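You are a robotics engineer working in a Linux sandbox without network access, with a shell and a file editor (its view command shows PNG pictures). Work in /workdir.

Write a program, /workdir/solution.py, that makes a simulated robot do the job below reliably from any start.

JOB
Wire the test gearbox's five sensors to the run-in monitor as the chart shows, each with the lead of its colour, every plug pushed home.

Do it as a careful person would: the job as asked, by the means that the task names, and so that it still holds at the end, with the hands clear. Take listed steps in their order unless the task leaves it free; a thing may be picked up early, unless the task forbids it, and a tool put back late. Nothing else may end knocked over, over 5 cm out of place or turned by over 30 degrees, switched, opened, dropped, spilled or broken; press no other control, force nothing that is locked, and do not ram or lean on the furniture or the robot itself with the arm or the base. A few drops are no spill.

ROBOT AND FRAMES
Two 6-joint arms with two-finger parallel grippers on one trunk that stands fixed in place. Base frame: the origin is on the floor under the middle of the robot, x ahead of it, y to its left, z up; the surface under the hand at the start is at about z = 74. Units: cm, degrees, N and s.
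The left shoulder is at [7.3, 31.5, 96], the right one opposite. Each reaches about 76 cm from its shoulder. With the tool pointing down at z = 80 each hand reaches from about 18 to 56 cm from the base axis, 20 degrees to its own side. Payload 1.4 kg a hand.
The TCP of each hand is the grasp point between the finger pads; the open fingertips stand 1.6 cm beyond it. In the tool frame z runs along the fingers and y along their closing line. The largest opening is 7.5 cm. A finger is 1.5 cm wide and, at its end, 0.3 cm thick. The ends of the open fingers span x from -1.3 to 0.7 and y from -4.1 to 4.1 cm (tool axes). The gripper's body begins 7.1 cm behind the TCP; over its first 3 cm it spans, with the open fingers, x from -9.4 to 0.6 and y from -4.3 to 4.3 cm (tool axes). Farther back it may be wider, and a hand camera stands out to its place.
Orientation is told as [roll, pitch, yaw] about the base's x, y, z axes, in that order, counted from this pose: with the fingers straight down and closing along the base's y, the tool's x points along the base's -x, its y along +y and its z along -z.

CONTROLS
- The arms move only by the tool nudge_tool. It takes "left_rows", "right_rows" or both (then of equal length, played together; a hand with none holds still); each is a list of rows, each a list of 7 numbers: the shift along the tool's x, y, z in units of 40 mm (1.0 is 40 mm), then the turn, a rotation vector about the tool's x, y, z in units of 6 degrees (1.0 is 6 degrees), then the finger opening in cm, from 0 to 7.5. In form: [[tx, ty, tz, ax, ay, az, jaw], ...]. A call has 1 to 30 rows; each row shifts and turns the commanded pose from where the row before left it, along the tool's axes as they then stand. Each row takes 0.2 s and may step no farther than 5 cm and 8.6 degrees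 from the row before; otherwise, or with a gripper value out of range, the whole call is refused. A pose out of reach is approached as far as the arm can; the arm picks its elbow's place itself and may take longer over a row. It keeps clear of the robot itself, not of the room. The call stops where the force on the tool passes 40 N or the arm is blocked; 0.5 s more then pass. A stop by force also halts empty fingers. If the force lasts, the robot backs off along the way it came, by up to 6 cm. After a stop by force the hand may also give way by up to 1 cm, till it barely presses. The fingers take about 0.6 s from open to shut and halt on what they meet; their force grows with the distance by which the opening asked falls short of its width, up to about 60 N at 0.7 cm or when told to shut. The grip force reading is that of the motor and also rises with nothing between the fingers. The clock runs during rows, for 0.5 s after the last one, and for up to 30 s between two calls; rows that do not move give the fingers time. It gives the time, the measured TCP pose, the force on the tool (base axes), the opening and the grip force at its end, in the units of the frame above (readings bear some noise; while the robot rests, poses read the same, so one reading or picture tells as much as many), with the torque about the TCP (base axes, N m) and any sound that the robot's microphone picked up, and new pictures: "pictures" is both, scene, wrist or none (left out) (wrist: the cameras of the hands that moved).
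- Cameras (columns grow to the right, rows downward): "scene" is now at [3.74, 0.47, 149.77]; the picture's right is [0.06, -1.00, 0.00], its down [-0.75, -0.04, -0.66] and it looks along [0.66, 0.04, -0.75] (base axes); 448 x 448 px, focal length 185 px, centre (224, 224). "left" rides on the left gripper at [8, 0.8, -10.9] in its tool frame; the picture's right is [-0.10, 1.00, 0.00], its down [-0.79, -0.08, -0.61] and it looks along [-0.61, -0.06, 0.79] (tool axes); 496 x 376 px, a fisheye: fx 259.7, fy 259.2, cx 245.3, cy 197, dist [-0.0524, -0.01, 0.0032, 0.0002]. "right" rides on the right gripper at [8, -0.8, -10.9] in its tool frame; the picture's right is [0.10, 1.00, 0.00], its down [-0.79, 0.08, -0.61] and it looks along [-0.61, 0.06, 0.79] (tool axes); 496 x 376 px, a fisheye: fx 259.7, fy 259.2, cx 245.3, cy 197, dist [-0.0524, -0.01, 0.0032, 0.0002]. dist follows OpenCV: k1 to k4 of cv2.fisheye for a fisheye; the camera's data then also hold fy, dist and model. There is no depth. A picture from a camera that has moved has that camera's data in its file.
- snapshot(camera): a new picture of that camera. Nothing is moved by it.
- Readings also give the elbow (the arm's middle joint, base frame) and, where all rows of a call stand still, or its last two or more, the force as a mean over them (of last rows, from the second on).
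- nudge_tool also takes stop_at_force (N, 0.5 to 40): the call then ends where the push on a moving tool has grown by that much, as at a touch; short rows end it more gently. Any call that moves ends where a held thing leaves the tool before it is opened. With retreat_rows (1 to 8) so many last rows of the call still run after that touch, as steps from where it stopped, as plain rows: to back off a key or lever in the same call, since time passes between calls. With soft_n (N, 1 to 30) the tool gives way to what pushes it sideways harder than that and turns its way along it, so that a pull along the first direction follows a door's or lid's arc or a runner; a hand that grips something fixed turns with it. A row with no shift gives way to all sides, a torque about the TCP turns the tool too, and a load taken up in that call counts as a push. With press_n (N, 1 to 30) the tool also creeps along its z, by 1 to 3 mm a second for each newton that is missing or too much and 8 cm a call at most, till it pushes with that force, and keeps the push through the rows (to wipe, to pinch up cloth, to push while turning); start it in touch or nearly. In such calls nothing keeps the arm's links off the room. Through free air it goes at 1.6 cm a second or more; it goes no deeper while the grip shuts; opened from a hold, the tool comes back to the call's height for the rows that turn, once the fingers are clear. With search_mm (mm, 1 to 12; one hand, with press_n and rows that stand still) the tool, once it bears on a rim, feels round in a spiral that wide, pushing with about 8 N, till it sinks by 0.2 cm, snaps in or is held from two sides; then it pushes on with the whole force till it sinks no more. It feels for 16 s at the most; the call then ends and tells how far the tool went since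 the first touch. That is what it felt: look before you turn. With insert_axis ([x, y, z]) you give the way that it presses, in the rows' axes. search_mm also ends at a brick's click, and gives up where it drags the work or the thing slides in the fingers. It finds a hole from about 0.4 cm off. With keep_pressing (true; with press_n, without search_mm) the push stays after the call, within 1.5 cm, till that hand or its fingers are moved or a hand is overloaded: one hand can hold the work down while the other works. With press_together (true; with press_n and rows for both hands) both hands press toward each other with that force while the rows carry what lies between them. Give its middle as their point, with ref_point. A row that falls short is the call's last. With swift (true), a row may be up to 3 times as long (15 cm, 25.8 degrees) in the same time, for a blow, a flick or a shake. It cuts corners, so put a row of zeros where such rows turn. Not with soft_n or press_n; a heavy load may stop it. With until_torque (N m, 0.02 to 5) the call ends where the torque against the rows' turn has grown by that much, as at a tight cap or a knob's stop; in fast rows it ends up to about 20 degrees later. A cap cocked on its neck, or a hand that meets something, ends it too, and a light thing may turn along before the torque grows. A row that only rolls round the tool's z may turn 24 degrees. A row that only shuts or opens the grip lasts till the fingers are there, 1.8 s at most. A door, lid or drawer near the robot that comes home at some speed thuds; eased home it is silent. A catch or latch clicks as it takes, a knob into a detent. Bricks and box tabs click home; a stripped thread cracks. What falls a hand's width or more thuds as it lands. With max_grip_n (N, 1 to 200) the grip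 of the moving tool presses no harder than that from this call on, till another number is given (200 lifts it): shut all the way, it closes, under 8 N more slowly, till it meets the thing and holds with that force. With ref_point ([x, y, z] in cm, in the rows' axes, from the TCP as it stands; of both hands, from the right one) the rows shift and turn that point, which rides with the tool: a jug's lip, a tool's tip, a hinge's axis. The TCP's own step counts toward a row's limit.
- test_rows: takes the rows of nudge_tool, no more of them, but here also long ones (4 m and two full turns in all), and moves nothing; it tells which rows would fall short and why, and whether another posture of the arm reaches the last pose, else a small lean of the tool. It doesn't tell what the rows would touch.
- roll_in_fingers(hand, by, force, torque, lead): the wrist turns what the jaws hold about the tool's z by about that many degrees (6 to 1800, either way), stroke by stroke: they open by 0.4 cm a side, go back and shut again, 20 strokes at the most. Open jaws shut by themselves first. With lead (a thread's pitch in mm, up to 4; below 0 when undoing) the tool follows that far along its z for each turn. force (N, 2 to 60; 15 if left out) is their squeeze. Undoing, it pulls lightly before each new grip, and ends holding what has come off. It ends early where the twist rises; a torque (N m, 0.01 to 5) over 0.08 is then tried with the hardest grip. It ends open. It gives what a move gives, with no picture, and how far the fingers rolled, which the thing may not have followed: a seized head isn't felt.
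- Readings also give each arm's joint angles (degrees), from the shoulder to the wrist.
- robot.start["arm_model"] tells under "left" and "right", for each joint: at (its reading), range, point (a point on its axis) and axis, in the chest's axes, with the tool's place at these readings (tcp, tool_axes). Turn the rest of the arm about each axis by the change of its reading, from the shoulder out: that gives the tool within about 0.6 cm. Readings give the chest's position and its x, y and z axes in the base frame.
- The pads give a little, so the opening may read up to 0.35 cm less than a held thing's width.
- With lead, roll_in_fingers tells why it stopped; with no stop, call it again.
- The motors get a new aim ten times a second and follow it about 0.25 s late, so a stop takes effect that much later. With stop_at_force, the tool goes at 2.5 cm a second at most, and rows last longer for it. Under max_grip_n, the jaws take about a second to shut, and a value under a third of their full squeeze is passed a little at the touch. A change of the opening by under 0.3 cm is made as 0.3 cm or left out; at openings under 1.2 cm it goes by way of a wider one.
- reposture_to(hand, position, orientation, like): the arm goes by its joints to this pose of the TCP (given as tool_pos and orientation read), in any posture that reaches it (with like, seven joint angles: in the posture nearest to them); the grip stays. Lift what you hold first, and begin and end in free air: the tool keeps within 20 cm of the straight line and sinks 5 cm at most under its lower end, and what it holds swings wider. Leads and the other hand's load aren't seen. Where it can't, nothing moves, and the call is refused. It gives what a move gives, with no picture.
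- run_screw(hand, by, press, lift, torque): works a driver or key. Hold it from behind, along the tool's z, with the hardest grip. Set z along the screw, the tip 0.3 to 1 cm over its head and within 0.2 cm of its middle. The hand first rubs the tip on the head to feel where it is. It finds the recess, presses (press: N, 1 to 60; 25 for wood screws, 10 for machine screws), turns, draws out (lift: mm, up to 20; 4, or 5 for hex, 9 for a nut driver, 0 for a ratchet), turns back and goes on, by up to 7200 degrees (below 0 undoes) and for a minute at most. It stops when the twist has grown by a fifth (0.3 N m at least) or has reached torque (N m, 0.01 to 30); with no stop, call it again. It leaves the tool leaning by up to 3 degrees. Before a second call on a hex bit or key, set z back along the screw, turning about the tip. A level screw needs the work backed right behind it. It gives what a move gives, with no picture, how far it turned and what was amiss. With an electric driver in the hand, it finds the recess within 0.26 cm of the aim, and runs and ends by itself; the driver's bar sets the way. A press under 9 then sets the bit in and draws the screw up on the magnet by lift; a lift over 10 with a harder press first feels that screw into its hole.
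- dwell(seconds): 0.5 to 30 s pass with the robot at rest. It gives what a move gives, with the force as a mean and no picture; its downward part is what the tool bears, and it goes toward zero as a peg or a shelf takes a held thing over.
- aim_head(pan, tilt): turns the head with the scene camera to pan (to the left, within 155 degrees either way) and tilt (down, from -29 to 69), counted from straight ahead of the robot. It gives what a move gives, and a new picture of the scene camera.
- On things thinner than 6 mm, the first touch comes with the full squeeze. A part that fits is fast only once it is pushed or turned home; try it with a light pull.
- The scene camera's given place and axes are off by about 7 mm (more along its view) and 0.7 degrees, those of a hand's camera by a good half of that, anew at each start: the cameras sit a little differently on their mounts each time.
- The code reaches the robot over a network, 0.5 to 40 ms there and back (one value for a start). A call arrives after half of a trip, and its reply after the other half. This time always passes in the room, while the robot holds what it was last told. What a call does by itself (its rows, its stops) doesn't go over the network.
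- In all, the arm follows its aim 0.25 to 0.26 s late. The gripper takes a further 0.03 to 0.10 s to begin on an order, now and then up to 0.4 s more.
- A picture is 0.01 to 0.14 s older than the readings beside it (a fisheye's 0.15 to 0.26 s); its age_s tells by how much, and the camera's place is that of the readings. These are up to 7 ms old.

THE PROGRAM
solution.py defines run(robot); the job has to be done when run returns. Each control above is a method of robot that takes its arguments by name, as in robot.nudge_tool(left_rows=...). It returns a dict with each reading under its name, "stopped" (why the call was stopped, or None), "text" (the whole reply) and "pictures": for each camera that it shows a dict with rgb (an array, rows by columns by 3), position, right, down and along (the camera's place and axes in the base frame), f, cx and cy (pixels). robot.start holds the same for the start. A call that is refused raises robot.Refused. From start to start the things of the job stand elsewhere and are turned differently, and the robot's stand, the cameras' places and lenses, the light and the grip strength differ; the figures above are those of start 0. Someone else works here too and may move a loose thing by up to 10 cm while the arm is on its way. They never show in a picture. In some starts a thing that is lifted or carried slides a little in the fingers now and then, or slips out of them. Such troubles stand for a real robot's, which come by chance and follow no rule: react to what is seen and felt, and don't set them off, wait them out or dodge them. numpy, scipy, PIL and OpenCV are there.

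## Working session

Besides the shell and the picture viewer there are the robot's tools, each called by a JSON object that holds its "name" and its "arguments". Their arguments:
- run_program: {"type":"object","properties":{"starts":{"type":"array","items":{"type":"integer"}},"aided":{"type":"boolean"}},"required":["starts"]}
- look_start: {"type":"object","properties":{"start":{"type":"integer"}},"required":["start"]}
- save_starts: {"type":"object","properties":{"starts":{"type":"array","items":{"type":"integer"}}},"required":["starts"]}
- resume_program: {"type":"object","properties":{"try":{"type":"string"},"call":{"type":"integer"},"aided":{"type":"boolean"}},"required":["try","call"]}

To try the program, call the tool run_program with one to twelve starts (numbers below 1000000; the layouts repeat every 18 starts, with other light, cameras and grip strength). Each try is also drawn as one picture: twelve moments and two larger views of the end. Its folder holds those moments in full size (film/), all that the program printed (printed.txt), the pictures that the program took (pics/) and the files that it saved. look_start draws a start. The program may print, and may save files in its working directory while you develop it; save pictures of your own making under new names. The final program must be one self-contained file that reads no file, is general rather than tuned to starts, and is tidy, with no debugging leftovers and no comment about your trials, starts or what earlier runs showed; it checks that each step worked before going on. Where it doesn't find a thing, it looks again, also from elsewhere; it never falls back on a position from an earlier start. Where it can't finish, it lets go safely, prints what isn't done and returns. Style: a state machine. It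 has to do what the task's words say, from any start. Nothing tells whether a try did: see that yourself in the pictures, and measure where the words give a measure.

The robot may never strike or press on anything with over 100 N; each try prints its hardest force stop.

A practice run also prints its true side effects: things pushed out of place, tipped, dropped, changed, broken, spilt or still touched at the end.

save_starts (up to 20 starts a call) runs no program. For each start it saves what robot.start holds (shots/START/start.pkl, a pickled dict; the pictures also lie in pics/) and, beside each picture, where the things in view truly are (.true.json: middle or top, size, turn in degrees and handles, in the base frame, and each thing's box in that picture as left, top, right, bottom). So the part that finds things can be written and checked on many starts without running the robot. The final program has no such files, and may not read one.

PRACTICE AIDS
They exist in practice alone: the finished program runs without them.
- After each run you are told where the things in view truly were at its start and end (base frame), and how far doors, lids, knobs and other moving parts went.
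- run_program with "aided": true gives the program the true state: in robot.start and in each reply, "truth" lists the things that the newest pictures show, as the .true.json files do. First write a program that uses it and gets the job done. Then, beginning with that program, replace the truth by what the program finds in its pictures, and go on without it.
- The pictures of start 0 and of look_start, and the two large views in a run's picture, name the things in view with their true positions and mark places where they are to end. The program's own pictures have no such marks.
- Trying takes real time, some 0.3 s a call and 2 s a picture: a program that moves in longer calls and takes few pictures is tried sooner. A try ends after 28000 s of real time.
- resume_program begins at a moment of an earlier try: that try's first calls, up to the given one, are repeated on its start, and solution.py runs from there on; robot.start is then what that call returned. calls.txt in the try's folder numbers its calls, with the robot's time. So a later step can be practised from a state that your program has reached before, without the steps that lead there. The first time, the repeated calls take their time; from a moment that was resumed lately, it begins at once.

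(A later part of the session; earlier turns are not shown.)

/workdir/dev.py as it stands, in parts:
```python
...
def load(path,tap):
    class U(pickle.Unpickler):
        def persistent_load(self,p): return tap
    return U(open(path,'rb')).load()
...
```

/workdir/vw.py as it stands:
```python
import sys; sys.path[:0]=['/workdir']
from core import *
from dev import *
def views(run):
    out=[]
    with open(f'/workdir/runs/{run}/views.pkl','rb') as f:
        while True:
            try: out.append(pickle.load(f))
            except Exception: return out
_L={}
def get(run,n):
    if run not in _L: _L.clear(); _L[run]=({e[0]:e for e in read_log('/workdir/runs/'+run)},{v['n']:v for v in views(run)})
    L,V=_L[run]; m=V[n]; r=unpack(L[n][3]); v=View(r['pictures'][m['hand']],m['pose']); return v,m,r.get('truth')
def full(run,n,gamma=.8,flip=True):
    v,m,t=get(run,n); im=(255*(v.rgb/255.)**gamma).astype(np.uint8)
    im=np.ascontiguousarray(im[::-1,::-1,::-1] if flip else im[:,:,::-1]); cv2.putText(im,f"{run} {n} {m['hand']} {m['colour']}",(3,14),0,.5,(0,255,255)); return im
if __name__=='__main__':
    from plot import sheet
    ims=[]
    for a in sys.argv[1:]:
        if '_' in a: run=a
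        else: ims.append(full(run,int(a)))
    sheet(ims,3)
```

```bash
cd /workdir && awk '$1>=54 && $1<=450' runs/043_start28/dev.txt | grep -E ' (lead|spot|survey|laid|hung|set down|!!|gripped) ' | cut -c1-165 | head -100
```

```text
56 survey -9.00 -42.00 {yellow:[<45.3,-28.6,74.75,-169>,<44.1,-23.9,74.75,-169>] blue:[<42.5,-40.8,74.75,-150>,<44.8,-44.9,74.75,-150>]}
57 lead blue [[150.22,yellow],[49.09,red],[0.89,blue],[1.20,green],[178.38,white]]
60 survey -5.59 -41.93 {blue:[<42.4,-40.9,74.75,-150>,<44.6,-45.1,74.75,-150>]}
68 gripped 1.40 False False
68 spot <39.1,15.2,74.75,81> None 0.06
70 hung 0.13  T [51.4, -43.1, 83.4]/-19/5 [36.9, -38.2, 134.6]/-195/36
73 laid  T [39.3, 16.9, 74.7]/17/90 [29.7, -9.5, 108.0]/-139/79
76 set down  T [40.4, 16.9, 74.7]/-67/90 [35.8, -36.2, 74.8]/4/90
80 survey -10.00 14.00 {blue:[<42.1,14.2,74.75,111>]}
89 gripped 1.41 False False
89 spot <38.6,-10.8,74.75,-83> None 0.14
91 hung 0.34  T [33.2, 6.1, 134.3]/-40/37 [39.1, -3.9, 84.0]/-243/34
94 laid  T [28.7, 14.5, 108.8]/-33/78 [36.8, -12.5, 74.7]/30/90
97 set down  T [36.6, 44.2, 74.9]/-61/87 [37.2, -10.4, 74.8]/81/90
100 survey -10.00 -12.00 {blue:[<39.7,-10.2,74.75,-142>]}
108 gripped 1.41 False False
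108 spot <38.8,-4.8,74.75,-83> None 0.39
110 hung -0.02  T [34.6, 57.3, 85.6]/28/35 [31.8, 41.4, 135.1]/-68/39
113 laid  T [37.6, -1.3, 74.9]/-144/90 [28.4, 19.4, 108.8]/-116/81
116 set down  T [37.5, -0.4, 74.8]/-126/90 [38.6, 50.4, 75.0]/-195/90
119 survey -10.00 -6.00 {blue:[<40.0,-0.3,74.75,-150>]}
127 gripped 1.39 False False
127 spot <38.6,-12.8,74.75,-83> None 0.11
129 hung 0.66  T [32.3, 46.0, 134.4]/-241/37 [35.5, 60.5, 85.0]/-125/36
133 laid  T [29.2, 12.5, 108.3]/55/78 [38.3, -10.0, 74.9]/43/90
136 set down  T [39.1, 42.7, 75.0]/-8/90 [37.4, -7.9, 75.0]/29/90
140 survey -10.00 -14.00 {blue:[<39.5,-7.7,74.75,-152>]}
148 gripped 1.89 False False
148 spot <38.0,-40.8,74.75,-83> None 0.26
150 hung 0.65  T [34.7, 18.8, 87.8]/43/47 [33.9, -5.1, 133.9]/-14/37
153 laid  T [32.5, -31.9, 75.1]/-160/90 [28.3, -21.5, 108.1]/-3/77
156 set down  T [32.5, -29.6, 74.9]/-161/90 [35.8, 16.5, 75.3]/-172/69
159 survey -10.00 -42.00 {blue:[<34.0,-30.3,74.75,-164>]}
167 gripped 1.40 False False
167 spot <41.0,-44.9,74.75,-76> None 0.15
169 hung 0.32  T [33.7, -5.0, 134.4]/-229/37 [33.6, 9.6, 86.3]/-72/37
172 laid  T [28.6, -25.2, 108.1]/-257/78 [40.0, -37.0, 74.7]/42/90
175 set down  T [36.9, 11.5, 74.8]/-10/79 [38.3, -34.9, 74.8]/33/90
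178 survey -7.00 -46.00 {blue:[<39.6,-35.2,74.75,-149>]}
186 gripped 1.41 False False
186 spot <45.0,-44.9,74.75,-67> None 0.15
188 hung 0.65  T [33.0, 9.6, 86.9]/85/36 [33.7, -5.2, 134.3]/43/37
191 laid  T [41.4, -36.4, 74.8]/-99/90 [29.4, -25.8, 108.2]/9/81
194 set down  T [39.2, -33.3, 74.9]/-139/93 [36.3, 12.3, 75.5]/-135/63
197 survey -3.00 -46.00 {blue:[<40.3,-33.4,74.75,-140>]}
205 gripped 1.40 False False
205 spot <45.0,-44.9,74.75,-67> None 0.11
207 hung 0.56  T [33.3, -5.0, 134.3]/-137/39 [29.6, 9.3, 88.9]/-41/45
210 laid  T [29.5, -26.0, 108.4]/-171/80 [42.2, -33.6, 75.0]/-33/90
213 set down  T [36.1, 11.4, 75.3]/41/69 [33.5, -29.9, 75.0]/7/90
216 survey -3.00 -46.00 {blue:[<35.0,-30.9,74.75,-175>]}
224 gripped 1.41 False False
224 spot <45.0,-44.9,74.75,-67> None 0.11
226 hung 0.46  T [33.6, 3.5, 87.7]/-200/36 [33.6, -5.0, 134.5]/41/38
229 laid  T [42.0, -32.4, 74.7]/-229/90 [29.5, -26.0, 108.4]/9/79
232 set down  T [35.0, -28.6, 75.1]/-171/90 [36.3, 12.0, 75.6]/-119/62
235 survey -3.00 -46.00 {blue:[<36.6,-29.6,74.75,-173>]}
243 gripped 1.96 False False
243 spot <45.0,-44.9,74.75,-67> None 0.11
245 hung 0.49  T [33.6, -5.1, 134.3]/-94/37 [33.6, 5.2, 89.3]/-16/45
248 laid  T [29.3, -25.8, 108.2]/-156/78 [40.7, -31.4, 75.0]/-27/90
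251 set down  T [36.4, 12.6, 75.5]/-267/64 [32.7, -27.0, 75.0]/-5/90
254 survey -3.00 -46.00 {blue:[<34.2,-28.3,74.75,173>]}
262 gripped 1.95 False False
262 spot <45.0,-44.9,74.75,-67> None 0.11
264 hung 0.62  T [34.4, 7.3, 89.7]/-165/50 [33.4, -5.2, 134.0]/71/37
267 laid  T [42.1, -33.1, 74.7]/-214/90 [29.4, -26.0, 107.4]/10/71
270 set down  T [35.3, -27.3, 75.2]/-259/99 [35.7, 12.0, 75.6]/-89/61
273 survey -3.00 -46.00 {blue:[<37.0,-28.3,74.75,-178>]}
285 gripped 1.39 False False
285 spot <45.0,-44.9,74.75,-67> None 0.11
287 hung 0.39  T [33.2, -5.4, 134.4]/-50/46 [35.3, -1.8, 89.3]/16/40
290 laid  T [29.1, -25.9, 108.4]/-81/87 [39.3, -31.1, 74.8]/-22/86
293 set down  T [37.3, 13.5, 75.6]/-225/62 [30.7, -26.2, 75.6]/-36/104
296 survey -3.00 -46.00 {blue:[<32.2,-27.1,74.75,168>]}
297 !! blue, take_plug: no clear way for the hand
303 survey -11.00 -28.43 {blue:[<32.7,-26.9,74.75,180>]}
306 survey -11.00 7.85 {blue:[<40.5,12.6,74.75,169>]}
321 !! blue, take_plug: the fingers shut to 0.0 cm, so not on the plug alone
326 survey -8.60 11.48 {blue:[<41.2,12.4,74.75,166>]}
341 gripped 1.98 False False
341 spot <38.7,-8.8,74.75,-83> None 0.47
343 hung 0.45  T [33.5, 5.2, 134.1]/-264/8 [33.8, -6.1, 89.8]/-145/48
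346 laid  T [29.0, 15.7, 107.9]/-241/49 [37.4, 1.6, 74.8]/-83/90
349 set down  T [35.3, 46.8, 75.5]/77/63 [33.3, 3.5, 75.1]/-54/96
352 survey -10.00 -10.00 {blue:[<36.1,4.1,74.75,-148>]}
360 gripped 1.41 False False
360 spot <38.7,-8.8,74.75,-83> None 0.07
362 hung 0.59  T [34.2, 46.3, 90.9]/-161/42 [31.7, 43.5, 134.8]/-245/43
365 laid  T [37.5, 4.6, 74.7]/-231/90 [29.0, 16.0, 108.8]/61/84
368 set down  T [31.3, 9.9, 74.7]/-28/90 [38.7, 50.6, 74.8]/0/90
371 survey -10.00 -10.00 {blue:[<34.2,9.4,74.75,176>]}
381 gripped 1.42 False False
381 spot <38.7,-8.8,74.75,-83> None 0.07
383 hung 0.73  T [32.8, 43.8, 135.3]/-64/40 [32.6, 48.7, 90.4]/46/39
386 laid  T [29.9, 15.4, 108.8]/-120/80 [37.7, 4.5, 74.7]/-40/85
389 set down  T [39.1, 50.3, 74.9]/-177/90 [28.0, 10.5, 74.7]/-226/90
392 survey -10.00 -10.00 {blue:[<30.8,9.7,74.75,167>]}
403 gripped 1.41 True True
403 spot <38.6,-14.8,74.75,-83> 2 0.85
```

```bash
cd /workdir && awk '$1>=54 && $1<=145' runs/044_start26/dev.txt | grep -E ' (lead|spot|survey|laid|hung|set down|!!|gripped) ' | cut -c1-165; awk '$1>=255 && $1<=420' runs/040_start5/dev.txt | grep -E ' (lead|spot|survey|laid|set down|!!) ' | cut -c1-165
```

```text
56 survey -9.00 -42.00 {yellow:[<37.8,-30.8,74.75,-155>,<35.5,-26.7,74.75,-155>] blue:[<35.9,-43.8,74.75,158>,<37.7,-39.3,74.75,158>]}
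57 lead yellow [[-91.60,yellow],[1.13,red],[4.33,blue],[1.40,green],[235.84,white]]
60 survey -11.00 -27.67 {yellow:[<37.8,-30.8,74.75,-153>,<35.8,-26.5,74.75,-154>]}
68 gripped 1.38 False False
68 spot <39.0,-19.2,74.75,-82> None 0.75
70 hung 0.08  T [33.0, -36.1, 140.1]/-9/96 [43.1, -30.6, 82.7]/-257/15
73 laid  T [35.9, -5.5, 112.7]/-51/114 [39.2, -20.4, 74.7]/57/90
76 set down  T [39.3, 24.3, 75.0]/-17/88 [39.4, -20.3, 74.7]/61/90
79 survey -10.00 -16.00 {yellow:[<41.0,-19.0,74.75,-118>]}
83 survey -11.00 19.17 {yellow:[<42.1,23.3,74.75,158>]}
91 gripped 1.38 False False
91 spot <39.1,-11.2,74.75,-82> None 0.07
93 hung 0.53  T [32.1, -0.2, 139.6]/3/97 [38.5, -6.6, 82.2]/-199/21
96 laid  T [27.7, 7.3, 112.9]/1/111 [37.4, -16.0, 74.7]/55/90
100 set down  T [38.1, 43.0, 74.9]/-44/78 [38.8, -11.0, 74.7]/59/90
103 survey -10.00 -8.00 {yellow:[<40.8,-9.8,74.75,-120>]}
106 survey -11.00 46.00 {yellow:[<40.5,41.8,74.75,136>]}
114 gripped 1.38 False False
114 spot <39.1,-5.2,74.75,-82> None 0.16
117 hung 0.52  T [31.3, 0.0, 139.7]/-235/99 [37.8, -2.3, 81.9]/-113/12
120 laid  T [27.6, 12.3, 113.1]/54/107 [39.3, -6.1, 74.7]/-48/90
124 set down  T [36.1, 48.5, 75.1]/-246/96 [39.0, -5.6, 74.7]/-64/90
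127 survey -10.00 -2.00 {yellow:[<39.1,-4.4,74.75,-64>]}
135 gripped 1.40 True True
135 spot <39.1,-9.2,74.75,-82> 0 0.95
137 hung 0.47  T [39.8, 46.7, 82.1]/-180/12 [40.9, 49.8, 145.2]/28/159
141 laid  T [37.9, -7.5, 74.7]/-190/90 [38.7, 9.5, 116.6]/-31/110
279 lead red [[0.65,red],[0.88,blue],[1.10,white]]
282 survey -4.99 47.86 {red:[<44.7,43.3,74.75,-176>,<44.4,48.1,74.75,-176>]}
290 spot <54.5,46.1,74.75,50> None 0.22
294 laid  T [32.5, 31.1, 108.8]/-178/77 [57.0, 52.2, 74.8]/62/90
297 set down  T [36.3, -7.9, 75.6]/-140/62 [55.3, 46.2, 74.7]/69/90
300 survey 4.00 50.00 {red:[<56.3,43.7,74.75,67>]}
303 survey -10.93 -4.26 {red:[<39.1,-8.0,74.75,-160>]}
313 spot <50.5,46.2,74.75,57> None 0.24
317 laid  T [30.7, 29.9, 107.9]/-181/55 [46.8, 53.4, 74.9]/71/91
320 set down  T [36.2, -6.8, 75.7]/-130/60 [46.8, 46.4, 74.7]/-267/90
323 survey 1.00 50.00 {red:[<48.4,43.9,74.75,91>]}
331 spot <42.5,42.3,74.75,74> None 0.21
335 laid  T [41.6, 45.1, 75.0]/-51/90 [28.2, 24.9, 108.8]/-193/80
338 set down  T [40.9, 40.8, 75.1]/-37/90 [35.8, -10.2, 75.2]/-123/70
341 survey -7.00 46.00 {red:[<43.9,39.0,74.75,142>]}
350 spot <54.5,46.1,74.75,50> None 0.26
354 laid  T [32.3, 31.0, 108.6]/14/79 [54.4, 42.4, 74.7]/10/90
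357 set down  T [35.7, -8.1, 75.2]/-171/72 [54.3, 42.4, 74.7]/29/88
360 survey 4.00 50.00 {red:[<56.7,39.9,74.75,118>]}
368 spot <42.5,42.3,74.75,74> None 0.22
372 laid  T [40.7, 40.9, 74.7]/-88/90 [28.6, 24.8, 108.5]/77/74
375 set down  T [40.6, 39.9, 74.7]/-69/90 [36.0, -10.5, 74.8]/-207/80
378 survey -7.00 46.00 {red:[<42.7,37.7,74.75,110>]}
387 spot <54.5,46.1,74.75,50> None 0.25
391 laid  T [32.2, 31.0, 108.4]/2/78 [52.0, 41.4, 74.7]/-93/90
394 set down  T [36.1, -7.8, 75.3]/-240/69 [52.9, 40.3, 74.7]/-22/81
397 survey 4.00 50.00 {red:[<52.9,40.1,74.75,-24>]}
406 spot <42.5,42.3,74.75,74> 6 0.27
413 laid  T [44.1, 42.1, 74.7]/-13/81 [39.2, 22.6, 116.5]/-13/109
```

```bash
cd /workdir && python - <<'E'
import pickle
for r in pickle.load(open('/tmp/kink044.pkl','rb')):
    if r['hist']=='R' and r['tilt']>10: print(r['run'][4:],r['n'],r['colour'],r['hist'],r['tilt'],r['z'],round(r['head'],0),r['spot'])
E
for s in 20 23 24; do grep -m3 -E 'survey.*green' runs/044_start$s/dev.txt | cut -c1-200; done; python vw.py 044_start20 $(grep -E 'survey.*\{green' runs/044_start20/dev.txt | head -3| cut -d' ' -f1) 044_start23 $(grep -E 'survey.*\{green' runs/044_start23/dev.txt | head -3| cut -d' ' -f1) 044_start24 $(grep -E 'survey.*\{green' runs/044_start24/dev.txt | head -3| cut -d' ' -f1)
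```

```text
start19 180 green R 22 82.0 15.0 [37.0, 37.7, 74.75, 84.0]
start20 72 green R 55 84.2 -37.0 [37.1, -6.5, 74.75, -81.0]
start20 160 yellow R 15 80.6 -18.0 [37.2, -14.5, 74.75, -81.0]
start21 70 yellow R 17 81.3 35.0 [39.5, -18.3, 74.75, -82.0]
start23 73 green R 37 82.4 -39.0 [38.5, -9.6, 74.75, -83.0]
start24 70 green R 23 81.4 -14.0 [39.0, -5.8, 74.75, -80.0]
start26 72 yellow R 17 82.1 36.0 [39.0, -19.2, 74.75, -82.0]
start26 202 white R 12 81.5 29.0 [39.2, 52.9, 74.75, 82.0]
start28 153 green R 27 85.8 44.0 [39.7, 43.1, 74.75, 81.0]
start28 237 yellow R 29 86.6 nan [35.9, -20.8, 74.75, -90.0]
25 survey -9.00 36.00 {red:[<50.1,47.5,74.75,168>,<51.0,52.3,74.75,165>] green:[<42.0,26.1,74.75,158>,<43.5,30.6,74.75,158>] white:[<37.9,57.1,74.75,144>,<35.1,53.1,74.75,145>]}
28 survey -9.00 54.00 {green:[<43.4,30.7,74.75,157>,<41.5,26.4,74.75,158>] white:[<35.1,52.9,74.75,145>,<37.9,56.8,74.75,144>]}
58 survey -2.98 33.07 {green:[<41.9,26.7,74.75,159>,<43.5,31.2,74.75,159>]}
25 survey -9.00 36.00 {red:[<44.1,44.0,74.75,-175>,<43.7,48.8,74.75,-176>] green:[<38.5,24.1,74.75,152>,<40.9,28.3,74.75,151>] white:[<42.7,59.2,74.75,179>,<42.7,54.3,74.75,179>]}
28 survey -9.00 54.00 {red:[<44.2,44.0,74.75,-174>,<43.8,48.9,74.75,-174>] green:[<38.6,24.1,74.75,153>,<41.0,28.3,74.75,152>] white:[<42.9,54.3,74.75,180>,<42.9,59.2,74.75,180>]}
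61 survey -10.44 27.70 {green:[<38.1,23.4,74.75,150>,<40.6,27.5,74.75,149>]}
25 survey -9.00 36.00 {red:[<47.0,50.2,74.75,-155>,<47.2,46.3,74.75,-167>] green:[<38.9,30.7,74.75,155>,<41.0,35.0,74.75,155>] white:[<35.2,47.1,74.75,-177>,<35.0,51.9,74.75,-177>]}
28 survey -9.00 54.00 {red:[<46.5,50.1,74.75,-155>,<46.9,46.4,74.75,-167>] green:[<40.7,35.2,74.75,155>,<38.5,31.0,74.75,156>] white:[<35.1,47.0,74.75,-177>,<34.9,51.9,74.75,-176>]}
58 survey -6.43 36.85 {green:[<38.9,32.2,74.75,157>,<40.8,36.6,74.75,157>]}
```

View /workdir/v/m.png

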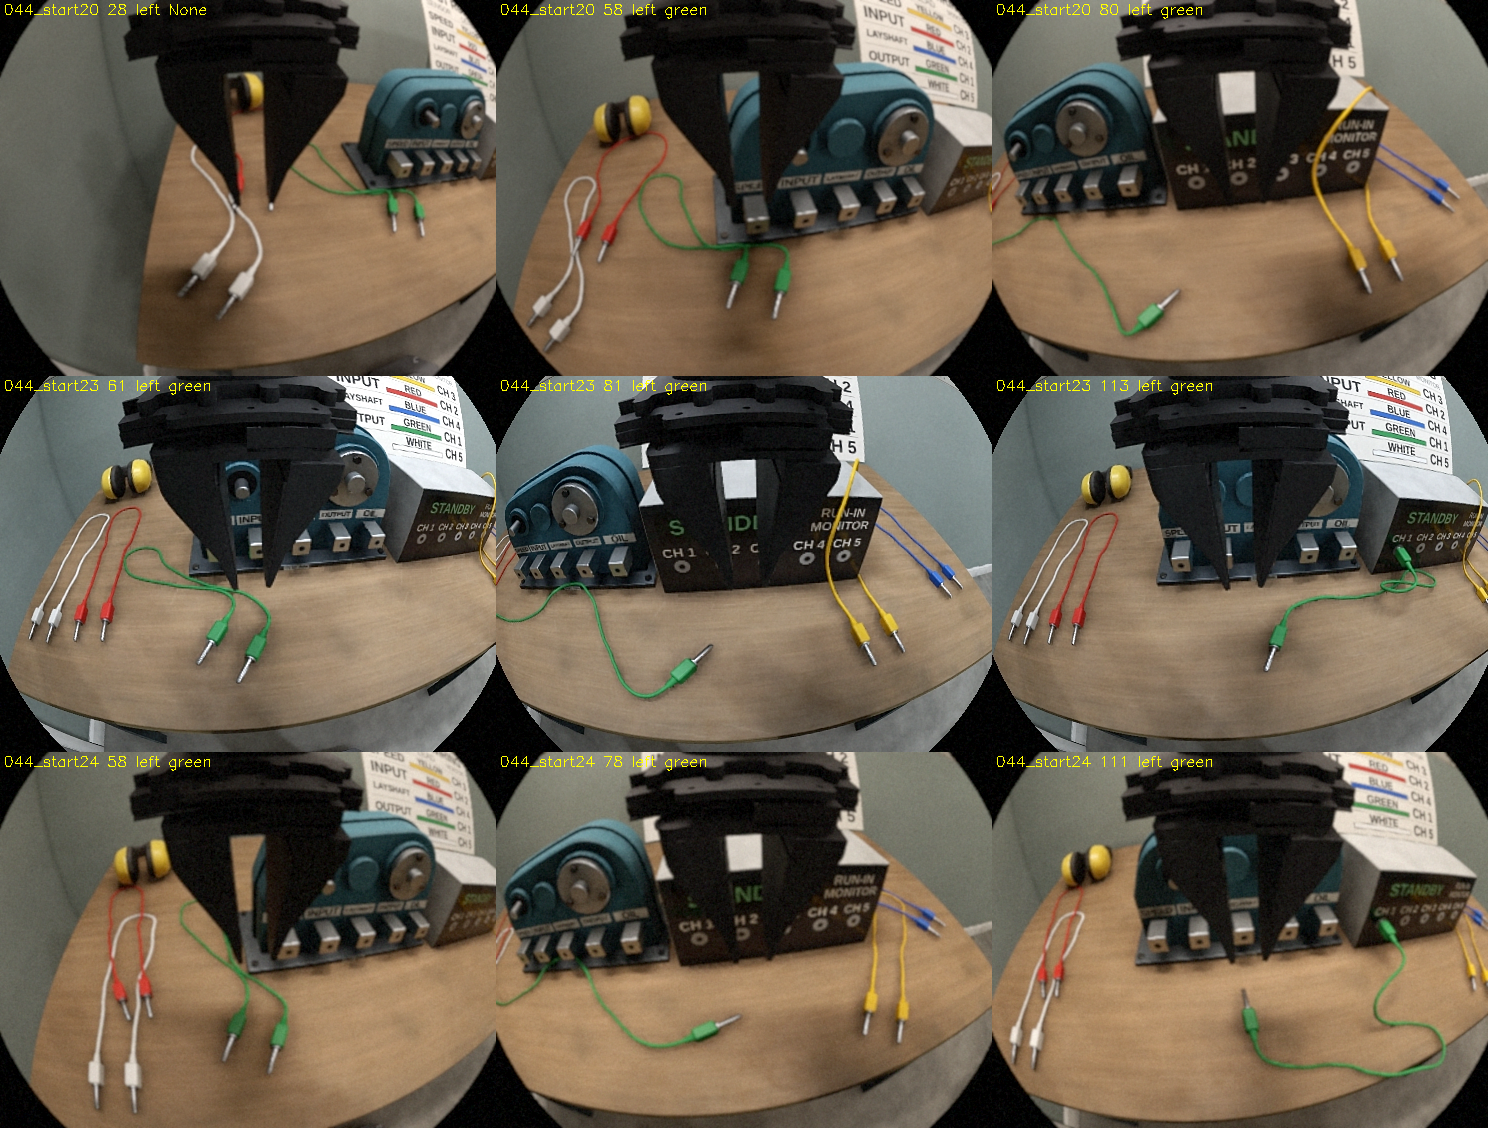

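```bash
cd /workdir && wc -l src/*.py src/0_head.txt && sed -n 1,330p src/g_job.py
```

```text
   189 src/a_geom.py
   380 src/b_arm.py
   132 src/c_stand.py
   261 src/d_plugs.py
   208 src/e_bench.py
    89 src/f_chart.py
   703 src/g_job.py
     6 src/h_run.py
     7 src/0_head.txt
  1975 total


# ---------------------------------------------------------------- the job

MOUTH = PLUG_COLLAR - PLUG_TIP
PATIENCE = 20
SWING_TIME = 14.0
HEAD_VIEWS = ((5.0, 60.0), (14.0, 54.0), (0.0, 50.0), (-12.0, 45.0), (25.0, 50.0), (-30.0, 40.0), (0.0, 35.0))
CALIBRATION_VIEWS = ((-10, 16, 13, 55, 0), (-8, 2, 10, 55, 0), (-10, 20, 14, 55, -40), (-12, 8, 14, 50, 20), (-8, 26, 10, 55, 0))
SIGHTINGS = ((0.3, -1.0), (0.7, -1.3), (0.3, -1.9))
PECKS = ((0.0, 0.0), (0.0, -7.0), (0.0, 6.0), (0.3, 0.0), (-0.3, 0.0))
PUSHES = (12.0, 15.0, 17.0, 19.0, 21.0, 23.0)
JAWS = (2.9, 2.3, 3.7)
TUGS = ((0.0, 30.0, 6.0), (0.0, -30.0, 6.0), (-16.0, 0.0, 0.0), (0.0, 42.0, 16.0), (0.0, -42.0, 16.0))


class Job:
    """A state machine: each state is a method that does one step, checks it and names the next state."""

    def __init__(self, robot):
        self.robot = robot
        self.calibration = Calibration()
        self.arms = []
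        self.arms += [Arm(robot, hand, self.calibration, self.arms) for hand in HANDS]
        self.bench = Bench(self.calibration)
        self.chart = {}
        self.efforts = dict.fromkeys((*COLOURS, None), 0)
        self.tried = []
        self.colour = None
        self.socket = None
        self.placings = 0
        self.pecks = dict.fromkeys(range(10), 0)
        self.pushes = dict.fromkeys(range(10), 0)
        self.snapped = set()
        self.home = set()
        self.inspected = set()
        self.state = "read_chart"

    def step(self):
        try:
            self.state = getattr(self, self.state)()
        except (Setback, self.robot.Refused) as trouble:
            print(f"{self.colour or 'setting up'}, {self.state}: {trouble}")
            self.efforts[self.colour] += 1
            self.state = "finish" if self.efforts[self.colour] > (2 * PATIENCE if self.colour else 3) else "recover"
        self.listen()

    def listen(self):
        """A plug snaps as it goes home; a pop that was not meant may have been any plug coming loose."""
        if any([arm.heard("pop") for arm in self.arms]):
            self.pushes.update(dict.fromkeys(self.snapped, 3))
            self.snapped.clear()
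            self.inspected.clear()
        if any([arm.heard("snap") for arm in self.arms]):
            self.snapped.add(self.socket)

    def attempt(self, action, *arguments):
        try:
            action(*arguments)
        except (Setback, self.robot.Refused) as trouble:
            print(f"finishing: {trouble}")

    def log(self, *words):
        pass

    # -- moving about

    def use(self, arm):
        """Make this arm the working one, with the other out of its way."""
        if arm is not self.arm:
            self.rest()
        self.arm = arm
        if arm.astray:
            arm.take_over(arm.reading)

    def travel(self, goal, jaw=None, step=4.0):
        """Take the hand to a pose by the lowest way that keeps clear of everything."""
        arm = self.arm

        def gap(angles):
            return min(self.bench.clearance(arm, angles), arm.platform_gap(angles) + 1.0)

        for height, back in ((10.0, 0.0), (10.0, 5.0), (16.0, 2.0), (20.0, 0.0), (26.0, 0.0), (26.0, 8.0), (7.0, 2.0)):
            ends = arm.tool(), goal
            vias = [shifted(pose, [-back, 0, max(0.0, BENCH_Z + height - pose[2, 3])]) for pose in ends]
            vias = [via for via, end in zip(vias, ends) if separation(via, end)[0] > 1.0 and arm.reaches(via)]
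            path = arm.route([*vias, goal], step)
            least = min(1.5, gap(arm.angles()) - 0.3, gap(path[-1]) - 0.3)
            if all(gap(angles) > least for angles in path):
                return arm.follow(path, jaw)
        raise Setback("no clear way for the hand")

    def rest(self):
        self.travel(self.arm.facing([28.0, self.arm.side * 44.0, BENCH_Z + 22.0], 20.0))

    def let_go(self, jaw=3.4):
        """Open the fingers and lift them clear."""
        arm = self.arm
        arm.release(jaw)
        tool = arm.tool()
        arm.move(shifted(tool, [0, 0, 2.5]), shifted(tool, [0, 0, 6.0]), step=2.0)

    def set_down(self, y, yaw):
        """Set the held plug down in front of the stand, as near to this y and yaw as there is room."""
        arm = self.arm
        y = arm.side * np.clip(arm.side * y, -16.0, 48.0)
        for shift, share in itertools.product((0.0, 6.0, 12.0), (1.0, 0.7, 0.4, 0.0)):
            place = np.array([self.bench.stand[0, 3] - 11.0, y + shift * np.sign(arm.side * 25.0 - y), BENCH_Z + 3.5])
            pose = arm.facing(place, self.tilt, share * np.clip(wrap(yaw - arm.bearing(place)), -70.0, 70.0))
            if all(self.bench.room(arm, each, 30.0) > 0.5 for each in (pose, hover_pose(pose))):
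                self.travel(pose, step=3.0)
                self.let_go(4.0)
                self.bench.loose[self.colour][1:] = [pose]
                self.log("set down")
                return
        raise Setback("no place to set the plug down")

    def hang(self, over, flank):
        """Raise the lead till it hangs free over this place; tells whether it does.

        One that is caught drags the hand down, and is tugged to one side and the other.
        """
        arm = self.arm
        pose = hang_pose(arm, over, flank)
        lag = arm.haul(pose)
        self.log("hung", lag)
        for x, y, lower in TUGS:
            tug = hang_pose(arm, over + [x, arm.side * y, 0], flank, lower)
            if lag > 1.7 and self.bench.room(arm, tug) > 1.0:
                arm.haul(hang_pose(arm, over, flank, lower + 3.0), tug)
                self.log("hung", "tug", tug[2, 3] - arm.tool()[2, 3], arm.force)
                lag = arm.haul(pose, step=2.0)
                arm.wait(SWING_TIME / 2)
                self.log("hung", lag)
        return lag <= 1.7

    # -- keeping track of the leads

    def survey(self, x, y, colours):
        """Look down at a stretch of the bench; gives the plugs of these colours that are seen."""
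        arm, place = self.arm, apply(self.bench.stand, [x, y, 0.0])
        poses = [watching(tool_pose(place, tilt), 30.0) for tilt in (10.0, 20.0)]
        poses += [watching(arm.facing(place, tilt), 26.0 + 0.2 * tilt) for tilt in (15.0, 25.0, 35.0, 45.0)]
        for pose in poses:
            if self.bench.room(arm, pose, 30.0) > 1.0:
                self.travel(pose, jaw=1.5)
                found = self.bench.note(Sight(arm.look()), colours)
                self.log("survey", x, y, found)
                return found
        return {colour: [] for colour in colours}

    def merge(self, colour, plugs):
        old = [p for p in self.bench.loose[colour] if all(separation(p, q)[0] > 2.6 for q in plugs)]
        self.bench.loose[colour] = (plugs + old)[:2]

    def open_sockets(self, colour):
        return [socket for socket in self.chart[colour] if socket not in self.bench.filled]

    def seated_socket(self):
        return next(socket for socket in self.chart[self.colour] if socket in self.bench.filled)

    def wirers(self, sockets):
        """The arms that reach all of these sockets."""
        return [arm for arm in self.arms if all(self.bench.plan_roll(arm, socket) is not None for socket in sockets)]

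    def nearest_wirer(self, *sockets):
        return min(self.wirers(sockets), key=lambda arm: -arm.side * (SOCKET_Y[sockets[0]] - 4.0))

    def errands(self, colour, carrier):
        """For a lead with both ends loose: who could take the second plug, with the socket for the first."""
        first, second = self.chart[colour]
        return [(taker, socket) for socket, other in ((first, second), (second, first))
                for taker in self.wirers([other]) if carrier in self.wirers([socket])]

    def failures(self, plug, *way):
        """How often taking this plug, in this way or in any, has come to nothing; short of the grip it counts twice."""
        return sum(weight for old, old_way, weight in self.tried if way in ((), old_way) and separation(plug, old)[0] < 3.0)

    def threat(self, colour):
        """How surely this lead, once wired, would hang over a loose plug of another."""
        places = [self.bench.local(plug[:3, 3]) for other in COLOURS if other != colour and self.efforts[other] < PATIENCE // 2
                  for plug in self.bench.loose[other]]
        return max([0.0] + [np.exp(-((y - SOCKET_Y[socket]) / 5.5) ** 4) for _, y, _ in places for socket in self.chart[colour]])

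    def grip_options(self, wirers):
        """The ways to take a loose plug of the current lead, each with its cost first."""
        bench = self.bench
        for plug, arm, forward, tilt in itertools.product(bench.loose[self.colour], self.arms, (True, False),
                                                          (GRIP_TILT, FETCH_TILT)):
            for bend, cost in ((32.0, 0.0), (17.0, 12.0)):
                mismatch = bench.plan_grip(arm, plug, forward, bend=bend, tilt=tilt)
                if mismatch is not None:
                    grip = grip_pose(plug, forward, mismatch, tilt)
                    cost += abs(mismatch) / 12.0 + max(0.0, 3.0 - bench.room(arm, grip)) / 2.0 + 2.0 * (arm is not self.arm)
                    cost += bench.clutter(self.colour, plug, 2.5, 2.0) + 0.5 * bench.snags(grip) * (tilt == GRIP_TILT)
                    cost += 34.0 if tilt == FETCH_TILT else 10.0 * (not forward) + 20.0 * (arm not in wirers)
                    yield cost + 7.0 * self.failures(plug, arm, forward, tilt), plug, arm, forward, tilt
                    break

    # -- at a socket

    def held_in_socket(self):
        """The held plug's pose in the frame of a plug that is home."""
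        return inverse(self.bench.seated_pose(self.socket)) @ self.arm.tool() @ self.held

    def depth(self):
        """How far the held plug is beyond home."""
        return self.held_in_socket()[0, 3]

    def stray(self):
        """How far the held plug's axis passes from the middle of the hole (y and z)."""
        plug = self.held_in_socket()
        return apply(plug, [min(PLUG_TIP, PLUG_COLLAR - plug[0, 3]), 0, 0])[1:]

    def in_line(self, depth, twist=0.0):
        """The tool's pose with the held plug in line with its socket."""
        return self.bench.seated_pose(self.socket, depth, self.roll + twist) @ inverse(self.held)

    def press(self, depths, forces=0.0, twists=0.0, aside=(0.0, 0.0), across=(0.0, 0.0)):
        """Go through these depths in line with the socket, or `aside` of it, with forces along and `across` it."""
        arm, path, loads = self.arm, [], []
        angles = arm.angles()
        for depth, twist, y, z, *force in np.broadcast(depths, twists, *np.transpose(aside), forces, *np.transpose(across)):
            angles = arm.chain.solve(shifted(self.in_line(depth, twist), [0, y, z]), angles, exact=False)
            path.append(angles)
            loads.append(arm.strain(angles, self.held[:3, 3], self.bench.stand[:3, :3] @ force))
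        arm.follow(path, loads=loads)

    def pulse(self, force):
        """Push once with this force, twisting and rocking the plug.

        The hand's aim starts behind the plug and catches up, for one that runs ahead wedges the pin.
        """
        rows = np.arange(20)
        full = np.interp(rows, [0, 3, 16, 19], [0.0, 1.0, 1.0, 0.0])
        depths = np.minimum(self.depth() + np.interp(rows, [3, 16, 19], [-0.5, 0.8, 0.4]), 0.1)
        twists = -self.arm.side * 5.0 * full * (1.0 - np.cos(1.15 * rows))
        rocking = full[:, None] * np.c_[2.5 * np.sin(0.8 * rows), 0.5 + 1.5 * np.cos(0.8 * rows)]
        self.press(depths, 3.5 + (force - 3.5) * full, twists, across=rocking)
        self.log("pushed", force, self.depth(), self.stray(), self.arm.force, self.arm.sounds)

    def stroke(self, depth, aside):
        """Come forward to this depth with a short run-up; the joints repeat such a stroke closely."""
        start = depth - 1.1
        back = np.linspace(self.depth(), start, int(abs(self.depth() - start) / 0.6) + 2)[1:]
        self.press([*back, *np.linspace(start, depth, 4)], aside=aside)

    def rehearse(self, short, depth, target):
        """Try a stroke in free air, then make it with its error allowed for; gives the offset that this took."""
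        self.stroke(short, target)
        self.log("rehearsed", self.depth() - MOUTH, self.stray())
        aside = 2.0 * target - self.stray()
        self.stroke(depth, aside)
        return aside

    def draw_back(self):
        """Draw the pin back from its socket, in ever harder tugs; tells whether it came."""
        rows = np.arange(10)
        for force in (3.0, 8.0, 13.0, 16.0, 19.0, 22.0, 25.0):
            self.press(np.interp(rows, [1, 9], [self.depth(), MOUTH - 2.0]), np.interp(rows, [0, 2, 3, 6], [0.0, -force, -force, 0.0]),
                       -self.arm.side * np.interp(rows, [0, 3, 6], [0.0, 7.0, 0.0]))
            self.log("drawn", force, self.depth() - MOUTH)
            if self.depth() < MOUTH - 0.7:
                self.snapped.discard(self.socket)
                self.arm.sounds = ""
                return True
        return False

    def shed(self):
        """Dip the pin, back off and rise, so that a lead that lies across it slides off."""
        arm, poses = self.arm, []
        for back, rise, dip in ((3.0, 0.5, 25.0), (6.0, 2.0, 40.0), (6.0, 10.0, 40.0), (4.0, 10.0, 20.0), (3.0, 7.0, 0.0)):
            plug = nudged(self.bench.seated_pose(self.socket, MOUTH - back), [0, 0, rise, 0, dip, 0])
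            poses.append(plug @ frame(axes=rot([self.roll, 0, 0])) @ inverse(self.held))
        poses = [pose for pose in poses if self.bench.room(arm, pose) > 0.3]
        if poses:
            arm.move(*poses, step=2.5)

    def look_at_held(self, slide):
        """Correct the calibration by the open holes, and see how the plug sits in the fingers; gives the holes."""
        arm = self.arm
        view = arm.look()
        holes = register(arm, view, 1.0, 1, self.bench.empty_sockets())
        tool, sight = arm.tool(), Sight(view)
        edge = np.interp(arm.width, [1.5, 1.8, 1.93, 2.0], [0.0, 19.0, 30.0, 45.0])
        doubt = spread(slide, 0.06, 0.3, 0.7 + 0.1 * edge, 7.0, 0.7)
        plug, _, share = max((trace_plug(sight, self.colour, rolled(tool @ self.held, roll), doubt) for roll in {edge, -edge}),
                             key=lambda fit: fit[2])
        plug = tool @ squared(inverse(tool) @ plug)
        change = inverse(tool @ self.held) @ plug
        if share > 0.45:
            self.held = inverse(tool) @ plug
        self.log("held", holes, arm.width, share, change[:3, 3], rotvec(change[:3, :3])[1], self.depth() - MOUTH, self.stray())
        return holes

    def over_socket(self):
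        self.roll = self.bench.plan_roll(self.arm, self.socket)
        return shifted(self.bench.seated_pose(self.socket, 0.0, self.roll) @ inverse(HELD_FORWARD), [-2.0, 0, 8.0])

    def look_at_socket(self):
        """How far beyond home the plug in the current socket is, seen from above; raises if it is not there."""
        arm, bench, socket = self.arm, self.bench, self.socket
        self.home.discard(socket)
        view = arm.look()
        holes = register(arm, view, 1.0, 1, bench.empty_sockets())
        sight, doubt = Sight(view), spread(0.8, 0.12, 0.06, 15.0, 1.0, 1.0) if holes else spread(0.8, 0.3, 0.15, 15.0, 1.0, 1.0)
        plug, _, share = max((trace_plug(sight, self.colour, bench.seated_pose(socket, -0.4, roll), doubt)
                              for roll in (self.roll / 2, self.roll / 2 + 45.0)), key=lambda fit: fit[2])
        depth = (inverse(bench.seated_pose(socket)) @ plug)[0, 3]
        self.log("seat", socket, holes, depth, share, sight.cover(self.colour, plug))
        if share < 0.5 and sight.cover(self.colour, plug) < 0.5:
            del bench.filled[socket]
            self.snapped.discard(socket)
            bench.loose[self.colour].insert(0, bench.seated_pose(socket, -8.0))
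            raise Setback("the plug is not in its socket")
        return depth

    def is_home(self, depth):
        """A plug is home if it has snapped in and looks home, or if it looks so closely and is pushed no farther."""
        self.listen()
        if depth > -0.8 if self.socket in self.snapped else self.pushes[self.socket] >= 3 and depth > -0.3:
            self.home.add(self.socket)
        return self.socket in self.home

    def grip_seated(self, arm):
        """Take hold of the plug in the current socket."""
        self.use(arm)
        self.inspected.discard(self.socket)
        self.held, self.forward, self.ready, self.tilt = HELD_FORWARD, True, True, GRIP_TILT
```

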